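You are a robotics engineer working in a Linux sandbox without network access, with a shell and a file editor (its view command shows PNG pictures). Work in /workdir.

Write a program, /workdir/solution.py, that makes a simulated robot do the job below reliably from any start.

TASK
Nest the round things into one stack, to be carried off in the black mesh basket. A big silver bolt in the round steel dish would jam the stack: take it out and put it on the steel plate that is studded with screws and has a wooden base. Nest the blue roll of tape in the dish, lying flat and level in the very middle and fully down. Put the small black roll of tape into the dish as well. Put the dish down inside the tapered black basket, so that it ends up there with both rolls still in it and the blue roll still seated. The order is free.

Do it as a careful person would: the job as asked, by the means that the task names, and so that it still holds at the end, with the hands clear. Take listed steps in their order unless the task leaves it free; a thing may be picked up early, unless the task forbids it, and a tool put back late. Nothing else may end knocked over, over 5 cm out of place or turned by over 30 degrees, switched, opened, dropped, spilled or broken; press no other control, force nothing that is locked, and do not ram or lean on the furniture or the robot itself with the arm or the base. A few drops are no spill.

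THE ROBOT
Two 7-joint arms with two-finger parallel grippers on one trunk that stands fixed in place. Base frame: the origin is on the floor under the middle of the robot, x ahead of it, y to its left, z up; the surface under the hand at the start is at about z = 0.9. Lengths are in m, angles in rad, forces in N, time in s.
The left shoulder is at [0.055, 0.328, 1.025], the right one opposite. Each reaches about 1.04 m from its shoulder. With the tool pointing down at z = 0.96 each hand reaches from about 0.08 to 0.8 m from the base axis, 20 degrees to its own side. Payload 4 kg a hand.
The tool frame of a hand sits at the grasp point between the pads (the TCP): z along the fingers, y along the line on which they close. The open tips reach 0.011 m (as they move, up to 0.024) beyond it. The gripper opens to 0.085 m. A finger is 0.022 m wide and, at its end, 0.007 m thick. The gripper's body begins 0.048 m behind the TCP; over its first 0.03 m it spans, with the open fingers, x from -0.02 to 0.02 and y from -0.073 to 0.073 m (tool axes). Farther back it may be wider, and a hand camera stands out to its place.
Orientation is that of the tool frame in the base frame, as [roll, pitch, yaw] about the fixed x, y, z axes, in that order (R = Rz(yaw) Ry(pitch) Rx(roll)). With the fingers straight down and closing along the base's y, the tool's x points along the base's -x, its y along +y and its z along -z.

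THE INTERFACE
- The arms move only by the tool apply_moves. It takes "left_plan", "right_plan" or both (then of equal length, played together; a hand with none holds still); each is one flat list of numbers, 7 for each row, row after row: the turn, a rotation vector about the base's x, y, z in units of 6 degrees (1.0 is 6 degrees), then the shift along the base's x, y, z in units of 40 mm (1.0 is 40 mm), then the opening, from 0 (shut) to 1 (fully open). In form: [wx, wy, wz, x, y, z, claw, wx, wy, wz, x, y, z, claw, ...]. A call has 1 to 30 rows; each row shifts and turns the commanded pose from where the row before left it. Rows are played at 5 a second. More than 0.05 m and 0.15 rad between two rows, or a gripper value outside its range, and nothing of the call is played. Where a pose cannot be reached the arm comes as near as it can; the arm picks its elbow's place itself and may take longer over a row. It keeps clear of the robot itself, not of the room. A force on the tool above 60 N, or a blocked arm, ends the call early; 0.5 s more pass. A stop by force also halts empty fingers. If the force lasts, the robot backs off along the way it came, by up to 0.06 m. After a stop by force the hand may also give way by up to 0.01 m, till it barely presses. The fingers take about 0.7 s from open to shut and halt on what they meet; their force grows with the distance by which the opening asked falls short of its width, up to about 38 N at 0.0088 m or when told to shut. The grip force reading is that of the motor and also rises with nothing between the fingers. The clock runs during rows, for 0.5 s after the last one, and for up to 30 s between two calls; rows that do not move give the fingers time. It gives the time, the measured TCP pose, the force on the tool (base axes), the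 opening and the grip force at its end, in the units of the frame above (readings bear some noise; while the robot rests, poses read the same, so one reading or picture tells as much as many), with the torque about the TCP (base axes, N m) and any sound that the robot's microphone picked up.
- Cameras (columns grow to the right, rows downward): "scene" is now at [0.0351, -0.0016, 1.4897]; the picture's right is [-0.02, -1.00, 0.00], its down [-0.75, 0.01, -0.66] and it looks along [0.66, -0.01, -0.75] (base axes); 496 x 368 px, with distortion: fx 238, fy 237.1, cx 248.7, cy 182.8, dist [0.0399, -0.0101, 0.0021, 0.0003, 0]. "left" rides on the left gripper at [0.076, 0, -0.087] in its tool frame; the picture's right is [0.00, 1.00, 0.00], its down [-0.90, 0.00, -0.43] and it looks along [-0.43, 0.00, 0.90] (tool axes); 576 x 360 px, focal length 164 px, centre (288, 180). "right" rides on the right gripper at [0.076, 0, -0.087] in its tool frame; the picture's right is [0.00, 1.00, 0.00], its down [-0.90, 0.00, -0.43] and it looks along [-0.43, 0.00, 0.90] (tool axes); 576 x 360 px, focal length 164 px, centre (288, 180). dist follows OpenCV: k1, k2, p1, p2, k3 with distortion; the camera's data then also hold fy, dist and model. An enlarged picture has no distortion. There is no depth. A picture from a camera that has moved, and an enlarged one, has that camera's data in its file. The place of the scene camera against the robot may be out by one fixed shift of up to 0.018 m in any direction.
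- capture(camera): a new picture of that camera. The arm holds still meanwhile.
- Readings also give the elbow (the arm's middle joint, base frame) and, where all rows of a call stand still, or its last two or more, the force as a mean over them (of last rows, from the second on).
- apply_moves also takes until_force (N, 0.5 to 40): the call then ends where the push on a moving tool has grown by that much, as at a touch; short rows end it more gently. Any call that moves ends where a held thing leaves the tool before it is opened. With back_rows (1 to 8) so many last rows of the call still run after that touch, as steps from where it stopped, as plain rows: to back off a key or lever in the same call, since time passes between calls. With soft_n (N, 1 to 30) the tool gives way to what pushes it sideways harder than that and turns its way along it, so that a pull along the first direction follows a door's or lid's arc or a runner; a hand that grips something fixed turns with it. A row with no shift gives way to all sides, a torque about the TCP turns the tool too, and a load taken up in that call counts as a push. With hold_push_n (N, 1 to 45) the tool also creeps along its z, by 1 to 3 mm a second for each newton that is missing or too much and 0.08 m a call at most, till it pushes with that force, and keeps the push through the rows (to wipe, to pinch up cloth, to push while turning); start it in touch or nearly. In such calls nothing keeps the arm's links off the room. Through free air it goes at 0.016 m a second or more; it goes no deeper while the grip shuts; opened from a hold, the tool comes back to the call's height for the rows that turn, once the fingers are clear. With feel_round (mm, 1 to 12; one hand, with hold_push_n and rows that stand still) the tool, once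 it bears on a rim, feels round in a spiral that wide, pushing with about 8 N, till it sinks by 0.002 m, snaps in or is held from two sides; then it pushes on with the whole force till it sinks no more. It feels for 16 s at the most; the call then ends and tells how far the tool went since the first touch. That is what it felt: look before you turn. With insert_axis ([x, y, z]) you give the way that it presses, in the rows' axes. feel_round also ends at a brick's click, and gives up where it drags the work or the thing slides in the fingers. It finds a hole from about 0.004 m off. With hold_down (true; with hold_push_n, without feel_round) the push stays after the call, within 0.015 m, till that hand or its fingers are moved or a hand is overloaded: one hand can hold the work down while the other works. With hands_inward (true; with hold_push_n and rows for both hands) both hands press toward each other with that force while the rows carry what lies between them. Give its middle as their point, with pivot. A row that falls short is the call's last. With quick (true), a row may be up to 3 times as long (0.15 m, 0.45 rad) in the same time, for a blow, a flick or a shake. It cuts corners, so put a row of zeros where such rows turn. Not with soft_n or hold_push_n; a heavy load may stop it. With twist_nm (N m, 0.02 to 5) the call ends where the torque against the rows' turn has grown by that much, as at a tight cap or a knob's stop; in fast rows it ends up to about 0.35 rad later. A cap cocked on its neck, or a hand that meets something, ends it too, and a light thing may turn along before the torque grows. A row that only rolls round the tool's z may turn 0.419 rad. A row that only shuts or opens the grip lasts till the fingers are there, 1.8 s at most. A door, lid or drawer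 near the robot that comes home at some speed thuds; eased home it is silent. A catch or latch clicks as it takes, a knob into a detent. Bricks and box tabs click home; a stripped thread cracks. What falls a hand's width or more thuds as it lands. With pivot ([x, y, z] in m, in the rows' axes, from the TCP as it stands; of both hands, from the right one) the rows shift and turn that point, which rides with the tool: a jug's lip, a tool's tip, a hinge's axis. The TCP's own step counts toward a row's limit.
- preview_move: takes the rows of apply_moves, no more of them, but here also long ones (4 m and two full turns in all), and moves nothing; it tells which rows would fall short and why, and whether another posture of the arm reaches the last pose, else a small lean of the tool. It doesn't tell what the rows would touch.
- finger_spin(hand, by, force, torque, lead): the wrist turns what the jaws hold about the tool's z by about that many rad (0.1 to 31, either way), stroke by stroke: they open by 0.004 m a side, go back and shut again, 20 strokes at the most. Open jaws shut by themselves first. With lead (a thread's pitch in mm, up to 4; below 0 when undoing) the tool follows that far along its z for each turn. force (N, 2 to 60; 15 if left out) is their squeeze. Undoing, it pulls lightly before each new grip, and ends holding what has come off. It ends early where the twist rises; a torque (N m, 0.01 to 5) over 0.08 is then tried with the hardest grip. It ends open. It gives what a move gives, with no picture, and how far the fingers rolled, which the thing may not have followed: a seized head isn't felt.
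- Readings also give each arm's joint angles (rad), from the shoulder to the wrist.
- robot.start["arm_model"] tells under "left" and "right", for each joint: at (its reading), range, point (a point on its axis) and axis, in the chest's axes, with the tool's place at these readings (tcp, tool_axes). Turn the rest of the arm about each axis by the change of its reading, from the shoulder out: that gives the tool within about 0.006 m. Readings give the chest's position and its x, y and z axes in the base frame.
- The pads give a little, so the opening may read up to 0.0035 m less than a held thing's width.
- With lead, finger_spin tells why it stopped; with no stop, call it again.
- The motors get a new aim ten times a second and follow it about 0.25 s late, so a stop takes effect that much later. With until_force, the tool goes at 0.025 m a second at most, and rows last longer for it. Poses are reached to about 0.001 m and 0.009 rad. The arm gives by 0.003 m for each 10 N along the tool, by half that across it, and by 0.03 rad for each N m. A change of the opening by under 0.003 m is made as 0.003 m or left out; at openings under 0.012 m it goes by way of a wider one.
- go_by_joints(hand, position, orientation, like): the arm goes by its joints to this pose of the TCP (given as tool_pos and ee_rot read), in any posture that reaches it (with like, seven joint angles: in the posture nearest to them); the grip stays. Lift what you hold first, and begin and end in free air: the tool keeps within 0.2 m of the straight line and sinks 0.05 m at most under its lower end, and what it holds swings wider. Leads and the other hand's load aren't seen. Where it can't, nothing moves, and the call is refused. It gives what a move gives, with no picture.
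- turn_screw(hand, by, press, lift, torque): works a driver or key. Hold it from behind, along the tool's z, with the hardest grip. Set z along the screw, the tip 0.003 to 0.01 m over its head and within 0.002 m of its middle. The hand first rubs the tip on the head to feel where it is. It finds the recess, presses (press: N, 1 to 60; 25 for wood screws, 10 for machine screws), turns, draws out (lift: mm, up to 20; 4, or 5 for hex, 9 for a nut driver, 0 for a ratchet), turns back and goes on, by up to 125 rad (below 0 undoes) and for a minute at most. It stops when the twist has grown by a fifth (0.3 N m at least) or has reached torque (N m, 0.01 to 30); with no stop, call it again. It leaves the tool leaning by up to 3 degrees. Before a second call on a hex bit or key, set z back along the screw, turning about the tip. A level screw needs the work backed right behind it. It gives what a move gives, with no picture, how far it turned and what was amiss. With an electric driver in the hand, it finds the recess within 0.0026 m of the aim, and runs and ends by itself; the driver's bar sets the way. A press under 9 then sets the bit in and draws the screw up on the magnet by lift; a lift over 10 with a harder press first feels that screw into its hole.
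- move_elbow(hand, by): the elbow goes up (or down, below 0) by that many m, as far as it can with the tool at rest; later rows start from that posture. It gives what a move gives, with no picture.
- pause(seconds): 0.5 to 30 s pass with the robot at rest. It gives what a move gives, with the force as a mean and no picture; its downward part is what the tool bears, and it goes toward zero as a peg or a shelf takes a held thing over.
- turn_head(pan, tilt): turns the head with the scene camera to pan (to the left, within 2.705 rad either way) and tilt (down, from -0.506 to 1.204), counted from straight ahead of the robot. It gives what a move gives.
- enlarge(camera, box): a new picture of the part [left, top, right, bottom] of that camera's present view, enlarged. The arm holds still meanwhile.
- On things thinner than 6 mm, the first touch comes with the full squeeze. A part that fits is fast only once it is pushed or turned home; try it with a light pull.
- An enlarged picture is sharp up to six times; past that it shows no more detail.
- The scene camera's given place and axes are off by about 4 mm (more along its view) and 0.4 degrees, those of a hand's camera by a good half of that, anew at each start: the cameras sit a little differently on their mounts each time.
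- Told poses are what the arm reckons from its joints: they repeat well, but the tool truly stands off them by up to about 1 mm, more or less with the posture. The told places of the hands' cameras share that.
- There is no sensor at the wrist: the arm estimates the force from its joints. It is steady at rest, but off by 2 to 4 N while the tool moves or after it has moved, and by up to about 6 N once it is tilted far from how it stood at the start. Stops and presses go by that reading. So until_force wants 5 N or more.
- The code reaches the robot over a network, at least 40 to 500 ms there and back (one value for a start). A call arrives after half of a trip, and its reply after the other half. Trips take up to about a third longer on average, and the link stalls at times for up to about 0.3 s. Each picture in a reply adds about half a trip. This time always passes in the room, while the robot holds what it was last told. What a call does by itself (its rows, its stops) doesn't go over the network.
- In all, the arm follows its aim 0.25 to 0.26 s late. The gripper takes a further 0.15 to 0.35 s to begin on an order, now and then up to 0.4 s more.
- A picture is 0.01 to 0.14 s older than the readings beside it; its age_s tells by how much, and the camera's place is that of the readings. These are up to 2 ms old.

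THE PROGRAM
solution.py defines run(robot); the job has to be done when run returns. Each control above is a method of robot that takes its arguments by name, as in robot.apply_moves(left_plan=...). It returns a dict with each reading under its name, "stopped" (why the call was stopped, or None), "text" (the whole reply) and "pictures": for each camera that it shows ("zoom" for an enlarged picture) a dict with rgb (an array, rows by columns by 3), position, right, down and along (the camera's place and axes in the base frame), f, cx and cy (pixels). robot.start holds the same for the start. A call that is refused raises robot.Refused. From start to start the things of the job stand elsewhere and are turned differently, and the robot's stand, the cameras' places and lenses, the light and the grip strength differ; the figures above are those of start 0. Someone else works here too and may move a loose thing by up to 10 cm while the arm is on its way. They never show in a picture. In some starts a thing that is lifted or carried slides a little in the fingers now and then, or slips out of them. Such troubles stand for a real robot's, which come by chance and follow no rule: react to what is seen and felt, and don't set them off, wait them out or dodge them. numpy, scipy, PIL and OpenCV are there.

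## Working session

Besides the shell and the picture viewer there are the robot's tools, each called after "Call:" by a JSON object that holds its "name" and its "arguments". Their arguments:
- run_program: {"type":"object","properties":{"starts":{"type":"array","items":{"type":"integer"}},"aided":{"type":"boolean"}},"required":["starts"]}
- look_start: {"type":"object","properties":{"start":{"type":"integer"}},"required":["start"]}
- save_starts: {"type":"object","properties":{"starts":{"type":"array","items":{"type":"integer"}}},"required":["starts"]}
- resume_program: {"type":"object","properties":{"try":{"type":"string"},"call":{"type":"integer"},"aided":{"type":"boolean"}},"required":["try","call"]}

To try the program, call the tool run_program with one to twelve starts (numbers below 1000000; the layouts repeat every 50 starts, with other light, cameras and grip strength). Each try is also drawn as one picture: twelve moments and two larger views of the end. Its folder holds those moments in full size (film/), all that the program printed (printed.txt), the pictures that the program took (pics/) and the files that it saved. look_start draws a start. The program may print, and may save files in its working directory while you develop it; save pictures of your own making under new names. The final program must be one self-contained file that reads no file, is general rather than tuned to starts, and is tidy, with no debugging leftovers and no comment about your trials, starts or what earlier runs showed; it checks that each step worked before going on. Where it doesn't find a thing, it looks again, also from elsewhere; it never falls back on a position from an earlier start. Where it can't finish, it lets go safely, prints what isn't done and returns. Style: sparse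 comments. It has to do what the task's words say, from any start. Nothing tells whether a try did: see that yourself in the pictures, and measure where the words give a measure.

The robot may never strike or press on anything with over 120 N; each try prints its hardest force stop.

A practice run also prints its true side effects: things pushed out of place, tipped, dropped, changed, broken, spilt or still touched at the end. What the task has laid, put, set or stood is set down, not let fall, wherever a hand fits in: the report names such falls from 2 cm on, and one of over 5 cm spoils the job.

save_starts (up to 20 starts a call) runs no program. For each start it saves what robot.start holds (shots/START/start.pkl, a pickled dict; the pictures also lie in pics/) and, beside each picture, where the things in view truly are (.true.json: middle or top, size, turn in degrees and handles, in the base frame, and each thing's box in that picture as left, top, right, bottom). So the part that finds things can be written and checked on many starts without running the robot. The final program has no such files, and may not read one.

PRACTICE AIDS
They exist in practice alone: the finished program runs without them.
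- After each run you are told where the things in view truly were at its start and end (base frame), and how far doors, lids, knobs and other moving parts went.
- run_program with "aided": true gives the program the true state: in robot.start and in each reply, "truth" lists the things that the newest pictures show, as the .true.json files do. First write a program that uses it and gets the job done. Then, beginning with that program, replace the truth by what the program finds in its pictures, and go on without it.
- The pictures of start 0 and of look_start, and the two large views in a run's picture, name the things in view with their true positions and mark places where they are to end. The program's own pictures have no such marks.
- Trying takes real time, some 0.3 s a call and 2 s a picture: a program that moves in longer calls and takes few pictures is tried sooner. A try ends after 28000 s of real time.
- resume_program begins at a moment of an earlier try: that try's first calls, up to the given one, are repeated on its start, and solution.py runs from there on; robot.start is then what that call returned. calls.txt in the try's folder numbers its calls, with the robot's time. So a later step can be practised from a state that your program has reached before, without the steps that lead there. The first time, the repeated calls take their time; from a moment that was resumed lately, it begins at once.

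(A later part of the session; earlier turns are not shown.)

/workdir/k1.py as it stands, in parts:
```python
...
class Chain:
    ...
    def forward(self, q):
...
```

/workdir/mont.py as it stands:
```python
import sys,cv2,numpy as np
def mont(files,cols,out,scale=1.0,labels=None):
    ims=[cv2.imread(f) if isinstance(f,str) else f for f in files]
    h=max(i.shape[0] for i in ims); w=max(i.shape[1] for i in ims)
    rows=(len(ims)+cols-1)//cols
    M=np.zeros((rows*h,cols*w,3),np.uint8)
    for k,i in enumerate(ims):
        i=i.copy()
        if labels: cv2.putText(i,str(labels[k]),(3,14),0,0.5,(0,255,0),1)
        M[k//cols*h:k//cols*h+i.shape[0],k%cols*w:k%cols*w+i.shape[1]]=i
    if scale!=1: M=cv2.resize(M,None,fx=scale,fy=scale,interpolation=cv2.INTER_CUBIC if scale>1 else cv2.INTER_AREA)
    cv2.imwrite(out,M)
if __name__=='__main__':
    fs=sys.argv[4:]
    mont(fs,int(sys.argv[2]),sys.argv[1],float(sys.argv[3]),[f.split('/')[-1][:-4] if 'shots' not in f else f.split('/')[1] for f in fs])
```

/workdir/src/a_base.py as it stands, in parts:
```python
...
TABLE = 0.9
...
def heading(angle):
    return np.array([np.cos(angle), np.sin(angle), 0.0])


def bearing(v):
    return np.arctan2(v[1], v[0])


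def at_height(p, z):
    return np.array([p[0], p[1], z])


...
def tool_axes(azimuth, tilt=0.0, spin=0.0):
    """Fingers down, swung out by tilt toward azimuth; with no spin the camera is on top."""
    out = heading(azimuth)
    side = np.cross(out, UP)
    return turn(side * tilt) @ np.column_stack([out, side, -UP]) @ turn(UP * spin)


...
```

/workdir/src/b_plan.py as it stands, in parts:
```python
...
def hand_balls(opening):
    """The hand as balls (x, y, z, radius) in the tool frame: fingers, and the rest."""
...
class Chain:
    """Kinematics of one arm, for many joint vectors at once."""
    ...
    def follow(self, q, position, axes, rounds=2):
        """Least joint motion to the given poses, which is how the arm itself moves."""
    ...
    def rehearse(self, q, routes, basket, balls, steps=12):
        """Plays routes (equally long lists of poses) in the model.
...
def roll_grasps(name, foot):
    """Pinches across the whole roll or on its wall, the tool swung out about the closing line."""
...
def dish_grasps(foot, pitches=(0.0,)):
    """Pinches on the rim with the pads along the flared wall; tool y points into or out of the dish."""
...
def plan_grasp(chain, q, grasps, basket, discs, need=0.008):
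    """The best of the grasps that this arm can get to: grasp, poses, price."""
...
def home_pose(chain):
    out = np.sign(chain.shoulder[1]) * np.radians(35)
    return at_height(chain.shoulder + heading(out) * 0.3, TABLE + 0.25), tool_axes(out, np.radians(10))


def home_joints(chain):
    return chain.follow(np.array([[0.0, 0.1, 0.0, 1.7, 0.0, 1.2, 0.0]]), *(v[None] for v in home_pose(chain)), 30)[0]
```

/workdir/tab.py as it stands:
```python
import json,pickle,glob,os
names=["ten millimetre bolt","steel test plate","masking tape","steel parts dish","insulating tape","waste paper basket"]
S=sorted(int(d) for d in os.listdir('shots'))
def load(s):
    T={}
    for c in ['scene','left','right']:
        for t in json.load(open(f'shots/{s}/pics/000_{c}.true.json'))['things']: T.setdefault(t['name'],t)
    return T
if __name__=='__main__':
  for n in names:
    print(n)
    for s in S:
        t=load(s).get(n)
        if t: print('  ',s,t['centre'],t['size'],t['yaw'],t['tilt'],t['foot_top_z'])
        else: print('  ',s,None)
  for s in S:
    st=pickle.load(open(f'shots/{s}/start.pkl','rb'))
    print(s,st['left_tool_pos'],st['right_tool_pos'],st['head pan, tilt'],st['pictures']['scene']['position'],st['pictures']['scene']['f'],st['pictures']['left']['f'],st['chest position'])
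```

```bash
cd /workdir; python3 - <<'E'
import re
s=open('src/b_plan.py').read()
s=s.replace("""np.radians(35)
    return at_height(chain.shoulder + heading(out) * 0.3, TABLE + 0.25), tool_axes(out, np.radians(10))""","""np.radians(35)
    return at_height(chain.shoulder + heading(out) * 0.4, TABLE + 0.22), tool_axes(out)""")
s=s.replace("""    return chain.follow(np.array([[0.0, 0.1, 0.0, 1.7, 0.0, 1.2, 0.0]]), *(v[None] for v in home_pose(chain)), 30)[0]""","""    seed = np.array([[-np.radians(35), 0.2, 0.0, 1.5, 0.0, 1.4, 0.0]])
    return chain.follow(seed, *(v[None] for v in home_pose(chain)), 20)[0]""")
open('src/b_plan.py','w').write(s)
E
cat src/a_base.py src/b_plan.py > k1.py; cat > t_plan.py <<'E'
from k1 import *
import pickle,time,sys
from tab import load,S
np.set_printoptions(precision=2,suppress=True,linewidth=160)
st=pickle.load(open('shots/0/start.pkl','rb'))
C={h:Chain(st,h) for h in('left','right')}; H={h:home_joints(C[h]) for h in C}; print(H)
for s in S:
    T=load(s); g=lambda n:at_height(T[n]['centre'],TABLE)
    bk=g('waste paper basket'); out=f'{s:2d}'
    for name,n,other in(('blue','masking tape',[(g('insulating tape'),.031,.919)]),('black','insulating tape',[]),('dish','steel parts dish',[(g('masking tape'),.055,.925)])):
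        G=list(dish_grasps(g(n))) if name=='dish' else list(roll_grasps(name,g(n)))
        for h in (['right'] if name=='dish' else ['left'] if name=='blue' else C):
            t=time.time(); r=plan_grasp(C[h],H[h],G,bk,other)
            if r:
                gr,route,price=r; gap,q=C[h].rehearse(H[h],[route],bk,np.vstack(hand_balls(gr.opening)))
                z=gr.axes[:,2]
                out+=f' | {name[:3]} {h[0]} az{np.degrees(bearing(z)):4.0f} t{np.degrees(np.arccos(-z[2])):3.0f} o{gr.opening*1000:.0f} g{gap[0]*1000:3.0f} p{price:5.2f} j3 {q[0,2]:4.1f} {time.time()-t:.1f}s'
            else: out+=f' | {name[:3]} {h[0]} none {time.time()-t:.1f}s'
    print(out)
E
python3 t_plan.py
```

```text
{'left': array([-0.61,  0.19,  0.  ,  1.4 , -0.  ,  1.54,  0.01]), 'right': array([-0.62,  0.19,  0.  ,  1.4 , -0.  ,  1.54,  0.01])}
 0 | blu l az  -7 t 14 o40 g301 p-1.18 j3 -0.2 0.1s | bla l az -30 t 26 o85 g 69 p-1.06 j3 -0.4 0.1s | bla r az -15 t 38 o85 g 11 p-0.32 j3 -0.7 0.1s | dis r az  22 t 18 o28 g107 p-1.45 j3 -0.7 0.1s
 1 | blu l az   7 t 26 o40 g290 p-1.06 j3 -0.1 0.1s | bla l az -30 t 38 o85 g 94 p-0.94 j3 -0.4 0.1s | bla r az -15 t 50 o85 g 22 p-0.50 j3 -0.7 0.1s | dis r az  15 t 18 o28 g121 p-1.44 j3 -0.7 0.1s
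 2 | blu l az  -7 t 26 o40 g450 p-1.07 j3 -0.2 0.1s | bla l az -23 t 38 o85 g221 p-0.94 j3 -0.3 0.1s | bla r az   7 t 42 o85 g 42 p-0.89 j3 -0.6 0.1s | dis r az  15 t 18 o28 g 72 p-1.44 j3 -0.7 0.1s
 3 | blu l az   7 t 18 o40 g429 p-1.14 j3 -0.1 0.1s | bla l az -23 t 30 o85 g214 p-1.03 j3 -0.3 0.1s | bla r az   7 t 42 o85 g 23 p-0.67 j3 -0.7 0.1s | dis r az  15 t 18 o28 g 81 p-1.44 j3 -0.7 0.1s
 4 | blu l az  15 t 10 o40 g393 p-1.21 j3 -0.1 0.1s | bla l az -22 t 18 o85 g198 p-1.14 j3 -0.3 0.1s | bla r az  15 t 34 o85 g 48 p-0.97 j3 -0.7 0.1s | dis r az   7 t 18 o28 g100 p-1.44 j3 -0.7 0.1s
 5 | blu l az   0 t 22 o40 g309 p-1.09 j3 -0.2 0.1s | bla l az -30 t 26 o85 g 82 p-1.06 j3 -0.4 0.1s | bla r az -15 t 30 o85 g 24 p-0.79 j3 -0.6 0.1s | dis r az  15 t 18 o28 g100 p-1.44 j3 -0.7 0.1s
 6 | blu l az  -8 t 10 o40 g435 p-1.21 j3 -0.2 0.1s | bla l az -37 t 38 o85 g 84 p-0.94 j3 -0.4 0.1s | bla r az -23 t 38 o85 g 11 p-0.30 j3 -0.6 0.1s | dis r az  15 t 18 o28 g 95 p-1.44 j3 -0.7 0.1s
 7 | blu l az  15 t 14 o40 g377 p-1.17 j3 -0.1 0.1s | bla l az -38 t 46 o85 g 45 p-0.85 j3 -0.4 0.1s | bla r az -22 t 58 o28 g 20 p 0.49 j3 -0.2 0.5s | dis r az  15 t 18 o28 g109 p-1.44 j3 -0.7 0.1s
 8 | blu l az   0 t 10 o40 g393 p-1.21 j3 -0.2 0.1s | bla l az -15 t 30 o85 g226 p-1.03 j3 -0.3 0.1s | bla r az  22 t 58 o85 g 31 p-0.41 j3 -3.0 0.1s | dis r az  15 t 18 o28 g101 p-1.44 j3 -0.7 0.1s
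 9 | blu l az   0 t 10 o40 g416 p-1.21 j3 -0.2 0.1s | bla l az -30 t 38 o85 g 66 p-0.94 j3 -0.3 0.1s | bla r az -30 t 54 o28 g 21 p 0.33 j3 -0.3 0.6s | dis r az  15 t 18 o28 g101 p-1.44 j3 -0.7 0.1s
10 | blu l az  -7 t 18 o40 g414 p-1.14 j3 -0.2 0.1s | bla l az -30 t 34 o85 g186 p-0.98 j3 -0.3 0.1s | bla r az   8 t 30 o85 g 44 p-1.02 j3 -0.5 0.1s | dis r az  15 t 18 o28 g 77 p-1.45 j3 -0.7 0.1s
11 | blu l az   0 t 18 o40 g206 p-1.14 j3 -0.2 0.1s | bla l az -23 t 30 o85 g 73 p-1.03 j3 -0.3 0.1s | bla r none 0.4s | dis r az  15 t 18 o28 g 59 p-1.44 j3 -0.8 0.1s
12 | blu l az  -7 t 18 o40 g436 p-1.14 j3 -0.2 0.1s | bla l az -38 t 46 o85 g 48 p-0.86 j3 -0.4 0.1s | bla r az -22 t 58 o85 g 20 p-0.03 j3 -0.3 0.9s | dis r az  15 t 18 o28 g 70 p-1.45 j3 -0.7 0.1s
13 | blu l az   0 t 22 o40 g456 p-1.10 j3 -0.2 0.1s | bla l az -30 t 38 o85 g158 p-0.94 j3 -0.3 0.1s | bla r az  23 t 34 o85 g 43 p-0.99 j3 -0.4 0.1s | dis r az  53 t 18 o28 g 45 p-1.44 j3 -0.3 0.1s
14 | blu l az   0 t 22 o40 g379 p-1.10 j3 -0.2 0.1s | bla l az -15 t 26 o85 g203 p-1.06 j3 -0.3 0.1s | bla r az  15 t 50 o85 g 27 p-0.55 j3 -0.9 0.1s | dis r az  15 t 18 o28 g 80 p-1.44 j3 -0.7 0.1s
15 | blu l az -22 t 42 o40 g151 p-0.90 j3 -0.3 0.1s | bla l none 0.0s | bla r az  53 t 54 o28 g 12 p 0.78 j3 -0.5 0.1s | dis r az  15 t 18 o28 g101 p-1.44 j3 -0.7 0.1s
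16 | blu l az  -7 t 22 o40 g187 p-1.09 j3 -0.2 0.1s | bla l az -60 t 50 o28 g 40 p-0.07 j3 -0.6 0.1s | bla r none 0.2s | dis r az  15 t 18 o28 g 60 p-1.44 j3 -0.7 0.1s
17 | blu l az   7 t 18 o40 g404 p-1.14 j3 -0.1 0.1s | bla l az -22 t 26 o85 g 77 p-1.07 j3 -0.3 0.1s | bla r az  -7 t 62 o85 g 30 p-0.05 j3 -0.3 0.6s | dis r az  15 t 18 o28 g 91 p-1.44 j3 -0.8 0.1s
18 | blu l az  -7 t 26 o40 g268 p-1.07 j3 -0.2 0.1s | bla l az -30 t 42 o85 g 49 p-0.90 j3 -0.4 0.1s | bla r none 0.3s | dis r az  15 t 18 o28 g 84 p-1.44 j3 -0.7 0.1s
19 | blu l az  -8 t 10 o40 g351 p-1.21 j3 -0.2 0.1s | bla l az -53 t 54 o28 g 32 p 0.28 j3 -0.6 0.1s | bla r az  60 t 54 o28 g  8 p 0.73 j3 -0.5 0.1s | dis r az   7 t 18 o28 g 94 p-1.44 j3 -0.7 0.1s
20 | blu l az  -7 t 18 o40 g343 p-1.13 j3 -0.2 0.1s | bla l az -37 t 38 o85 g106 p-0.94 j3 -0.4 0.1s | bla r az -23 t 34 o85 g 25 p-0.77 j3 -0.6 0.1s | dis r az  15 t 18 o28 g 80 p-1.45 j3 -0.7 0.1s
21 | blu l az  15 t 18 o40 g472 p-1.14 j3 -0.1 0.1s | bla l az -30 t 38 o85 g149 p-0.94 j3 -0.4 0.1s | bla r az  -7 t 46 o85 g 23 p-0.58 j3 -0.7 0.1s | dis r az  22 t 18 o28 g 99 p-1.45 j3 -0.7 0.1s
22 | blu l az   0 t 22 o40 g444 p-1.10 j3 -0.2 0.1s | bla l az -23 t 14 o85 g251 p-1.18 j3 -0.3 0.1s | bla r az  45 t 34 o85 g 53 p-0.98 j3 -0.5 0.1s | dis r az  15 t 18 o28 g 98 p-1.45 j3 -0.7 0.1s
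23 | blu l az   0 t 10 o40 g369 p-1.21 j3 -0.2 0.1s | bla l az -30 t 42 o85 g 49 p-0.89 j3 -0.3 0.1s | bla r az -15 t 62 o28 g 19 p 0.81 j3 -0.2 0.5s | dis r az  15 t 18 o28 g101 p-1.44 j3 -0.7 0.1s
24 | blu l az  -8 t 10 o40 g445 p-1.21 j3 -0.2 0.1s | bla l az -38 t 46 o85 g117 p-0.85 j3 -0.4 0.1s | bla r az -23 t 38 o85 g 19 p-0.55 j3 -0.6 0.1s | dis r az  15 t 18 o28 g 77 p-1.44 j3 -0.7 0.1s
25 | blu l az   8 t 10 o40 g448 p-1.21 j3 -0.1 0.1s | bla l az -30 t 38 o85 g 49 p-0.93 j3 -0.3 0.1s | bla r az -30 t 62 o85 g 23 p 0.22 j3 -0.2 0.6s | dis r az  15 t 18 o28 g112 p-1.44 j3 -0.7 0.1s
26 | blu l az  15 t 22 o40 g493 p-1.10 j3 -0.1 0.1s | bla l az -15 t 26 o85 g281 p-1.07 j3 -0.3 0.1s | bla r az  15 t 50 o85 g 51 p-0.71 j3 -0.8 0.1s | dis r az  15 t 18 o28 g 94 p-1.44 j3 -0.7 0.1s
27 | blu l az   7 t 26 o40 g415 p-1.06 j3 -0.1 0.1s | bla l none 0.0s | bla r none 0.2s | dis r az  15 t 18 o28 g105 p-1.45 j3 -0.6 0.1s
28 | blu l az   0 t 10 o40 g475 p-1.21 j3 -0.2 0.1s | bla l az -30 t 42 o85 g177 p-0.90 j3 -0.4 0.1s | bla r az  -7 t 42 o85 g 48 p-0.86 j3 -0.6 0.1s | dis r az  15 t 18 o28 g 86 p-1.45 j3 -0.7 0.1s
29 | blu l az   0 t 14 o40 g313 p-1.17 j3 -0.2 0.1s | bla l az -30 t 22 o85 g 96 p-1.10 j3 -0.3 0.1s | bla r az  -7 t 34 o85 g 23 p-0.71 j3 -0.7 0.1s | dis r az  15 t 18 o28 g101 p-1.44 j3 -0.7 0.1s
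30 | blu l az  -7 t 18 o40 g409 p-1.13 j3 -0.2 0.1s | bla l az -30 t 30 o85 g134 p-1.03 j3 -0.3 0.1s | bla r az  -7 t 34 o85 g 39 p-0.95 j3 -0.6 0.1s | dis r az  15 t 18 o28 g 89 p-1.45 j3 -0.7 0.1s
31 | blu l az  -7 t 22 o40 g229 p-1.10 j3 -0.2 0.1s | bla l az -30 t 30 o85 g 62 p-1.02 j3 -0.3 0.1s | bla r az -15 t 62 o85 g 40 p-0.03 j3 -0.3 0.7s | dis r az  15 t 18 o28 g112 p-1.44 j3 -0.8 0.1s
32 | blu l az -15 t 26 o40 g246 p-1.06 j3 -0.3 0.1s | bla l az -23 t 46 o85 g116 p-0.86 j3 -0.3 0.1s | bla r az  -7 t 54 o85 g 18 p-0.23 j3 -0.7 0.1s | dis r az  22 t 18 o28 g 41 p-1.45 j3 -0.6 0.1s
33 | blu l az   0 t 14 o40 g401 p-1.18 j3 -0.2 0.1s | bla l az -22 t 18 o85 g210 p-1.14 j3 -0.3 0.1s | bla r az  15 t 42 o85 g 30 p-0.89 j3 -0.8 0.1s | dis r az  15 t 18 o28 g103 p-1.44 j3 -0.7 0.1s
34 | blu l az  -7 t 22 o40 g216 p-1.10 j3 -0.2 0.1s | bla l az -30 t 22 o85 g 45 p-1.10 j3 -0.3 0.1s | bla r az -30 t 58 o85 g 35 p-0.11 j3 -0.3 0.8s | dis r az  15 t 18 o28 g 91 p-1.44 j3 -0.8 0.1s
35 | blu l az   0 t 10 o40 g411 p-1.21 j3 -0.2 0.1s | bla l az -23 t 30 o85 g238 p-1.03 j3 -0.3 0.1s | bla r az  23 t 38 o85 g 46 p-0.89 j3 -0.6 0.1s | dis r az  15 t 18 o28 g 90 p-1.45 j3 -0.7 0.1s
36 | blu l az   8 t 10 o40 g496 p-1.21 j3 -0.1 0.1s | bla l az -22 t 26 o85 g207 p-1.06 j3 -0.3 0.1s | bla r az  30 t 38 o85 g 54 p-0.91 j3 -0.6 0.1s | dis r az  15 t 18 o28 g130 p-1.44 j3 -0.7 0.1s
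37 | blu l az   0 t 18 o40 g402 p-1.14 j3 -0.2 0.1s | bla l az -30 t 50 o85 g182 p-0.81 j3 -0.4 0.1s | bla r az  -7 t 50 o85 g 42 p-0.67 j3 -0.7 0.1s | dis r az  15 t 18 o28 g 91 p-1.45 j3 -0.6 0.1s
38 | blu l az   7 t 14 o40 g306 p-1.18 j3 -0.1 0.1s | bla l az -22 t 26 o85 g123 p-1.06 j3 -0.3 0.1s | bla r az   7 t 50 o85 g 35 p-0.78 j3 -0.9 0.1s | dis r az  15 t 18 o28 g 55 p-1.44 j3 -0.7 0.1s
39 | blu l az  -8 t 10 o40 g317 p-1.21 j3 -0.2 0.1s | bla l az -30 t 34 o85 g 80 p-0.99 j3 -0.4 0.1s | bla r az -22 t 58 o85 g 25 p-0.15 j3 -0.3 0.9s | dis r az   7 t 18 o28 g100 p-1.44 j3 -0.7 0.1s
```

```bash
cd /workdir; cat > t_plan2.py <<'E'
from k1 import *
import k1
import pickle,time,sys
from tab import load,S
np.set_printoptions(precision=2,suppress=True,linewidth=160)
st=pickle.load(open('shots/0/start.pkl','rb'))
C={h:Chain(st,h) for h in('left','right')}
def hj(c,sw):
    seed = np.array([[-np.radians(35)-sw, 0.3, -sw, 1.5, 0.0, 1.4, 0.0]])
    return c.follow(seed, *(v[None] for v in home_pose(c)), 20)[0]
for s in (15,19,27,16,12):
    T=load(s); g=lambda n:at_height(T[n]['centre'],TABLE)
    bk=g('waste paper basket')
    G=list(roll_grasps('black',g('insulating tape')))
    for h in C:
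      for sw in(-1,-.5,0,.5,1):
            H=hj(C[h],sw)
            t=time.time(); r=plan_grasp(C[h],H,G,bk,[],0.003)
            if r:
                gr,route,price=r; gap,q=C[h].rehearse(H,[route],bk,np.vstack(hand_balls(gr.opening)))
                z=gr.axes[:,2]
                print(s,sw,H,f'{h[0]} az{np.degrees(bearing(z)):4.0f} t{np.degrees(np.arccos(-z[2])):3.0f} o{gr.opening*1000:.0f} g{gap[0]*1000:3.0f} p{price:5.2f}',q[0],C[h].forward(q)[2][0,3])
E
python3 t_plan2.py; python3 mont.py v/a.png 3 1.3 shots/{15,19,27,12,16,7}/pics/000_scene.png
```

```text
15 -1 [ 0.12  0.26  0.99  1.43 -0.21  1.57  0.25] r az  53 t 54 o28 g 12 p 0.78 [-0.08  1.15  0.32  0.73 -1.3   1.13  1.6 ] [ 0.44 -0.37  1.2 ]
15 -0.5 [-0.21  0.2   0.52  1.42 -0.1   1.55  0.11] r az  53 t 54 o28 g 12 p 0.78 [-0.19  1.14 -0.03  0.72 -0.97  1.01  1.53] [ 0.44 -0.41  1.2 ]
15 0 [-0.62  0.19  0.    1.4  -0.    1.54  0.01] r az  53 t 54 o28 g 12 p 0.78 [-0.32  1.19 -0.48  0.71 -0.5   0.9   1.38] [ 0.43 -0.46  1.18]
15 0.5 [-1.01  0.23 -0.51  1.39  0.11  1.55 -0.11] r az  53 t 54 o28 g 12 p 0.78 [-0.41  1.28 -0.92  0.7   0.03  0.85  1.17] [ 0.43 -0.5   1.15]
15 1 [-1.29  0.31 -0.95  1.38  0.25  1.57 -0.25] r az  53 t 54 o28 g 12 p 0.78 [-0.45  1.37 -1.26  0.69  0.46  0.88  1.  ] [ 0.43 -0.52  1.11]
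19 -1 [ 0.12  0.26  0.99  1.43 -0.21  1.57  0.25] l az -53 t 54 o28 g 32 p 0.28 [ 0.49  1.19  0.16  0.61 -0.92  0.62  0.99] [0.41 0.15 1.18]
19 -0.5 [-0.21  0.2   0.52  1.42 -0.1   1.55  0.11] l az -53 t 54 o28 g 32 p 0.28 [ 0.38  1.21 -0.26  0.6  -0.39  0.54  0.8 ] [0.43 0.19 1.18]
19 0 [-0.62  0.19  0.    1.4  -0.    1.54  0.01] l az -53 t 54 o28 g 32 p 0.28 [ 0.3   1.26 -0.63  0.59  0.14  0.52  0.57] [0.44 0.22 1.16]
19 0.5 [-1.01  0.23 -0.51  1.39  0.11  1.55 -0.11] l az -53 t 54 o28 g 32 p 0.28 [ 0.25  1.31 -0.92  0.58  0.56  0.55  0.4 ] [0.45 0.24 1.14]
19 1 [-1.29  0.31 -0.95  1.38  0.25  1.57 -0.25] l az -53 t 54 o28 g 32 p 0.28 [ 0.23  1.35 -1.11  0.58  0.82  0.59  0.31] [0.46 0.24 1.12]
19 -1 [ 0.12  0.26  0.99  1.43 -0.21  1.57  0.25] r az  68 t 58 o28 g 25 p 0.65 [-0.15  1.23  0.21  0.59 -1.24  1.34  1.71] [ 0.45 -0.39  1.16]
19 -0.5 [-0.21  0.2   0.52  1.42 -0.1   1.55  0.11] r az  60 t 54 o28 g  8 p 0.73 [-0.19  1.1  -0.04  0.82 -0.99  1.07  1.66] [ 0.43 -0.4   1.22]
19 0 [-0.62  0.19  0.    1.4  -0.    1.54  0.01] r az  60 t 54 o28 g  8 p 0.73 [-0.33  1.15 -0.49  0.81 -0.54  0.95  1.5 ] [ 0.42 -0.46  1.2 ]
19 0.5 [-1.01  0.23 -0.51  1.39  0.11  1.55 -0.11] r az  60 t 54 o28 g  8 p 0.73 [-0.44  1.25 -0.94  0.8  -0.01  0.89  1.27] [ 0.42 -0.51  1.16]
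19 1 [-1.29  0.31 -0.95  1.38  0.25  1.57 -0.25] r az  60 t 54 o28 g  8 p 0.73 [-0.48  1.36 -1.28  0.8   0.43  0.92  1.08] [ 0.42 -0.53  1.12]
16 -1 [ 0.12  0.26  0.99  1.43 -0.21  1.57  0.25] l az -60 t 50 o28 g 40 p-0.07 [ 0.36  1.14  0.21  0.68 -1.03  0.86  1.23] [0.42 0.2  1.2 ]
16 -0.5 [-0.21  0.2   0.52  1.42 -0.1   1.55  0.11] l az -60 t 50 o28 g 40 p-0.07 [ 0.24  1.15 -0.2   0.66 -0.59  0.76  1.1 ] [0.43 0.24 1.2 ]
16 0 [-0.62  0.19  0.    1.4  -0.    1.54  0.01] l az -60 t 50 o28 g 40 p-0.07 [ 0.14  1.2  -0.62  0.65 -0.07  0.71  0.9 ] [0.45 0.28 1.18]
16 0.5 [-1.01  0.23 -0.51  1.39  0.11  1.55 -0.11] l az -60 t 50 o28 g 40 p-0.07 [ 0.08  1.27 -0.96  0.65  0.38  0.72  0.71] [0.46 0.31 1.15]
16 1 [-1.29  0.31 -0.95  1.38  0.25  1.57 -0.25] l az -60 t 50 o28 g 40 p-0.07 [ 0.05  1.33 -1.19  0.64  0.68  0.76  0.6 ] [0.47 0.32 1.13]
16 -1 [ 0.12  0.26  0.99  1.43 -0.21  1.57  0.25] r az  68 t 62 o28 g  3 p 1.37 [ 0.01  1.17  0.26  0.81 -1.42  1.23  1.83] [ 0.45 -0.33  1.19]
16 -0.5 [-0.21  0.2   0.52  1.42 -0.1   1.55  0.11] r az  68 t 62 o28 g  3 p 1.37 [-0.11  1.17 -0.09  0.8  -1.12  1.09  1.79] [ 0.44 -0.38  1.19]
16 0 [-0.62  0.19  0.    1.4  -0.    1.54  0.01] r az  68 t 62 o28 g  3 p 1.37 [-0.25  1.22 -0.55  0.79 -0.66  0.94  1.65] [ 0.44 -0.43  1.17]
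16 0.5 [-1.01  0.23 -0.51  1.39  0.11  1.55 -0.11] r az  68 t 62 o28 g  3 p 1.37 [-0.35  1.34 -1.    0.78 -0.11  0.87  1.42] [ 0.44 -0.48  1.13]
16 1 [-1.29  0.31 -0.95  1.38  0.25  1.57 -0.25] r az  68 t 62 o28 g  3 p 1.37 [-0.39  1.45 -1.37  0.78  0.37  0.88  1.21] [ 0.44 -0.5   1.08]
12 -1 [ 0.12  0.26  0.99  1.43 -0.21  1.57  0.25] l az -30 t 46 o85 g 40 p-0.86 [ 0.72  1.07  0.36  0.81 -0.42  0.5   0.13] [0.34 0.09 1.23]
12 -0.5 [-0.21  0.2   0.52  1.42 -0.1   1.55  0.11] l az -38 t 46 o85 g 48 p-0.86 [ 0.53  1.06 -0.07  0.8  -0.04  0.48  0.14] [0.38 0.15 1.23]
12 0 [-0.62  0.19  0.    1.4  -0.    1.54  0.01] l az -38 t 46 o85 g 48 p-0.86 [ 0.43  1.09 -0.39  0.79  0.45  0.51 -0.12] [0.4  0.18 1.22]
12 0.5 [-1.01  0.23 -0.51  1.39  0.11  1.55 -0.11] l az -45 t 46 o85 g 57 p-0.85 [ 0.3   1.18 -0.75  0.74  0.7   0.59 -0.01] [0.43 0.22 1.19]
12 1 [-1.29  0.31 -0.95  1.38  0.25  1.57 -0.25] l az -45 t 46 o85 g 57 p-0.85 [ 0.27  1.22 -0.93  0.74  0.94  0.65 -0.1 ] [0.44 0.23 1.17]
12 -1 [ 0.12  0.26  0.99  1.43 -0.21  1.57  0.25] r az -22 t 58 o85 g 20 p-0.03 [ 0.85  0.97  0.67  1.41  0.84  0.35 -1.72] [ 0.3  -0.07  1.26]
12 -0.5 [-0.21  0.2   0.52  1.42 -0.1   1.55  0.11] r az -22 t 58 o85 g 20 p-0.03 [ 0.6   0.89  0.19  1.39  1.36  0.61 -2.01] [ 0.33 -0.15  1.29]
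12 0 [-0.62  0.19  0.    1.4  -0.    1.54  0.01] r az -22 t 58 o85 g 20 p-0.03 [ 0.35  0.91 -0.27  1.38  1.64  0.87 -2.04] [ 0.37 -0.22  1.28]
12 0.5 [-1.01  0.23 -0.51  1.39  0.11  1.55 -0.11] r az -22 t 58 o85 g 20 p-0.03 [ 0.2   0.97 -0.56  1.37  1.79  1.04 -2.01] [ 0.4  -0.27  1.27]
12 1 [-1.29  0.31 -0.95  1.38  0.25  1.57 -0.25] r az -22 t 58 o85 g 20 p-0.03 [ 0.17  0.99 -0.63  1.37  1.83  1.09 -1.99] [ 0.41 -0.28  1.26]
```

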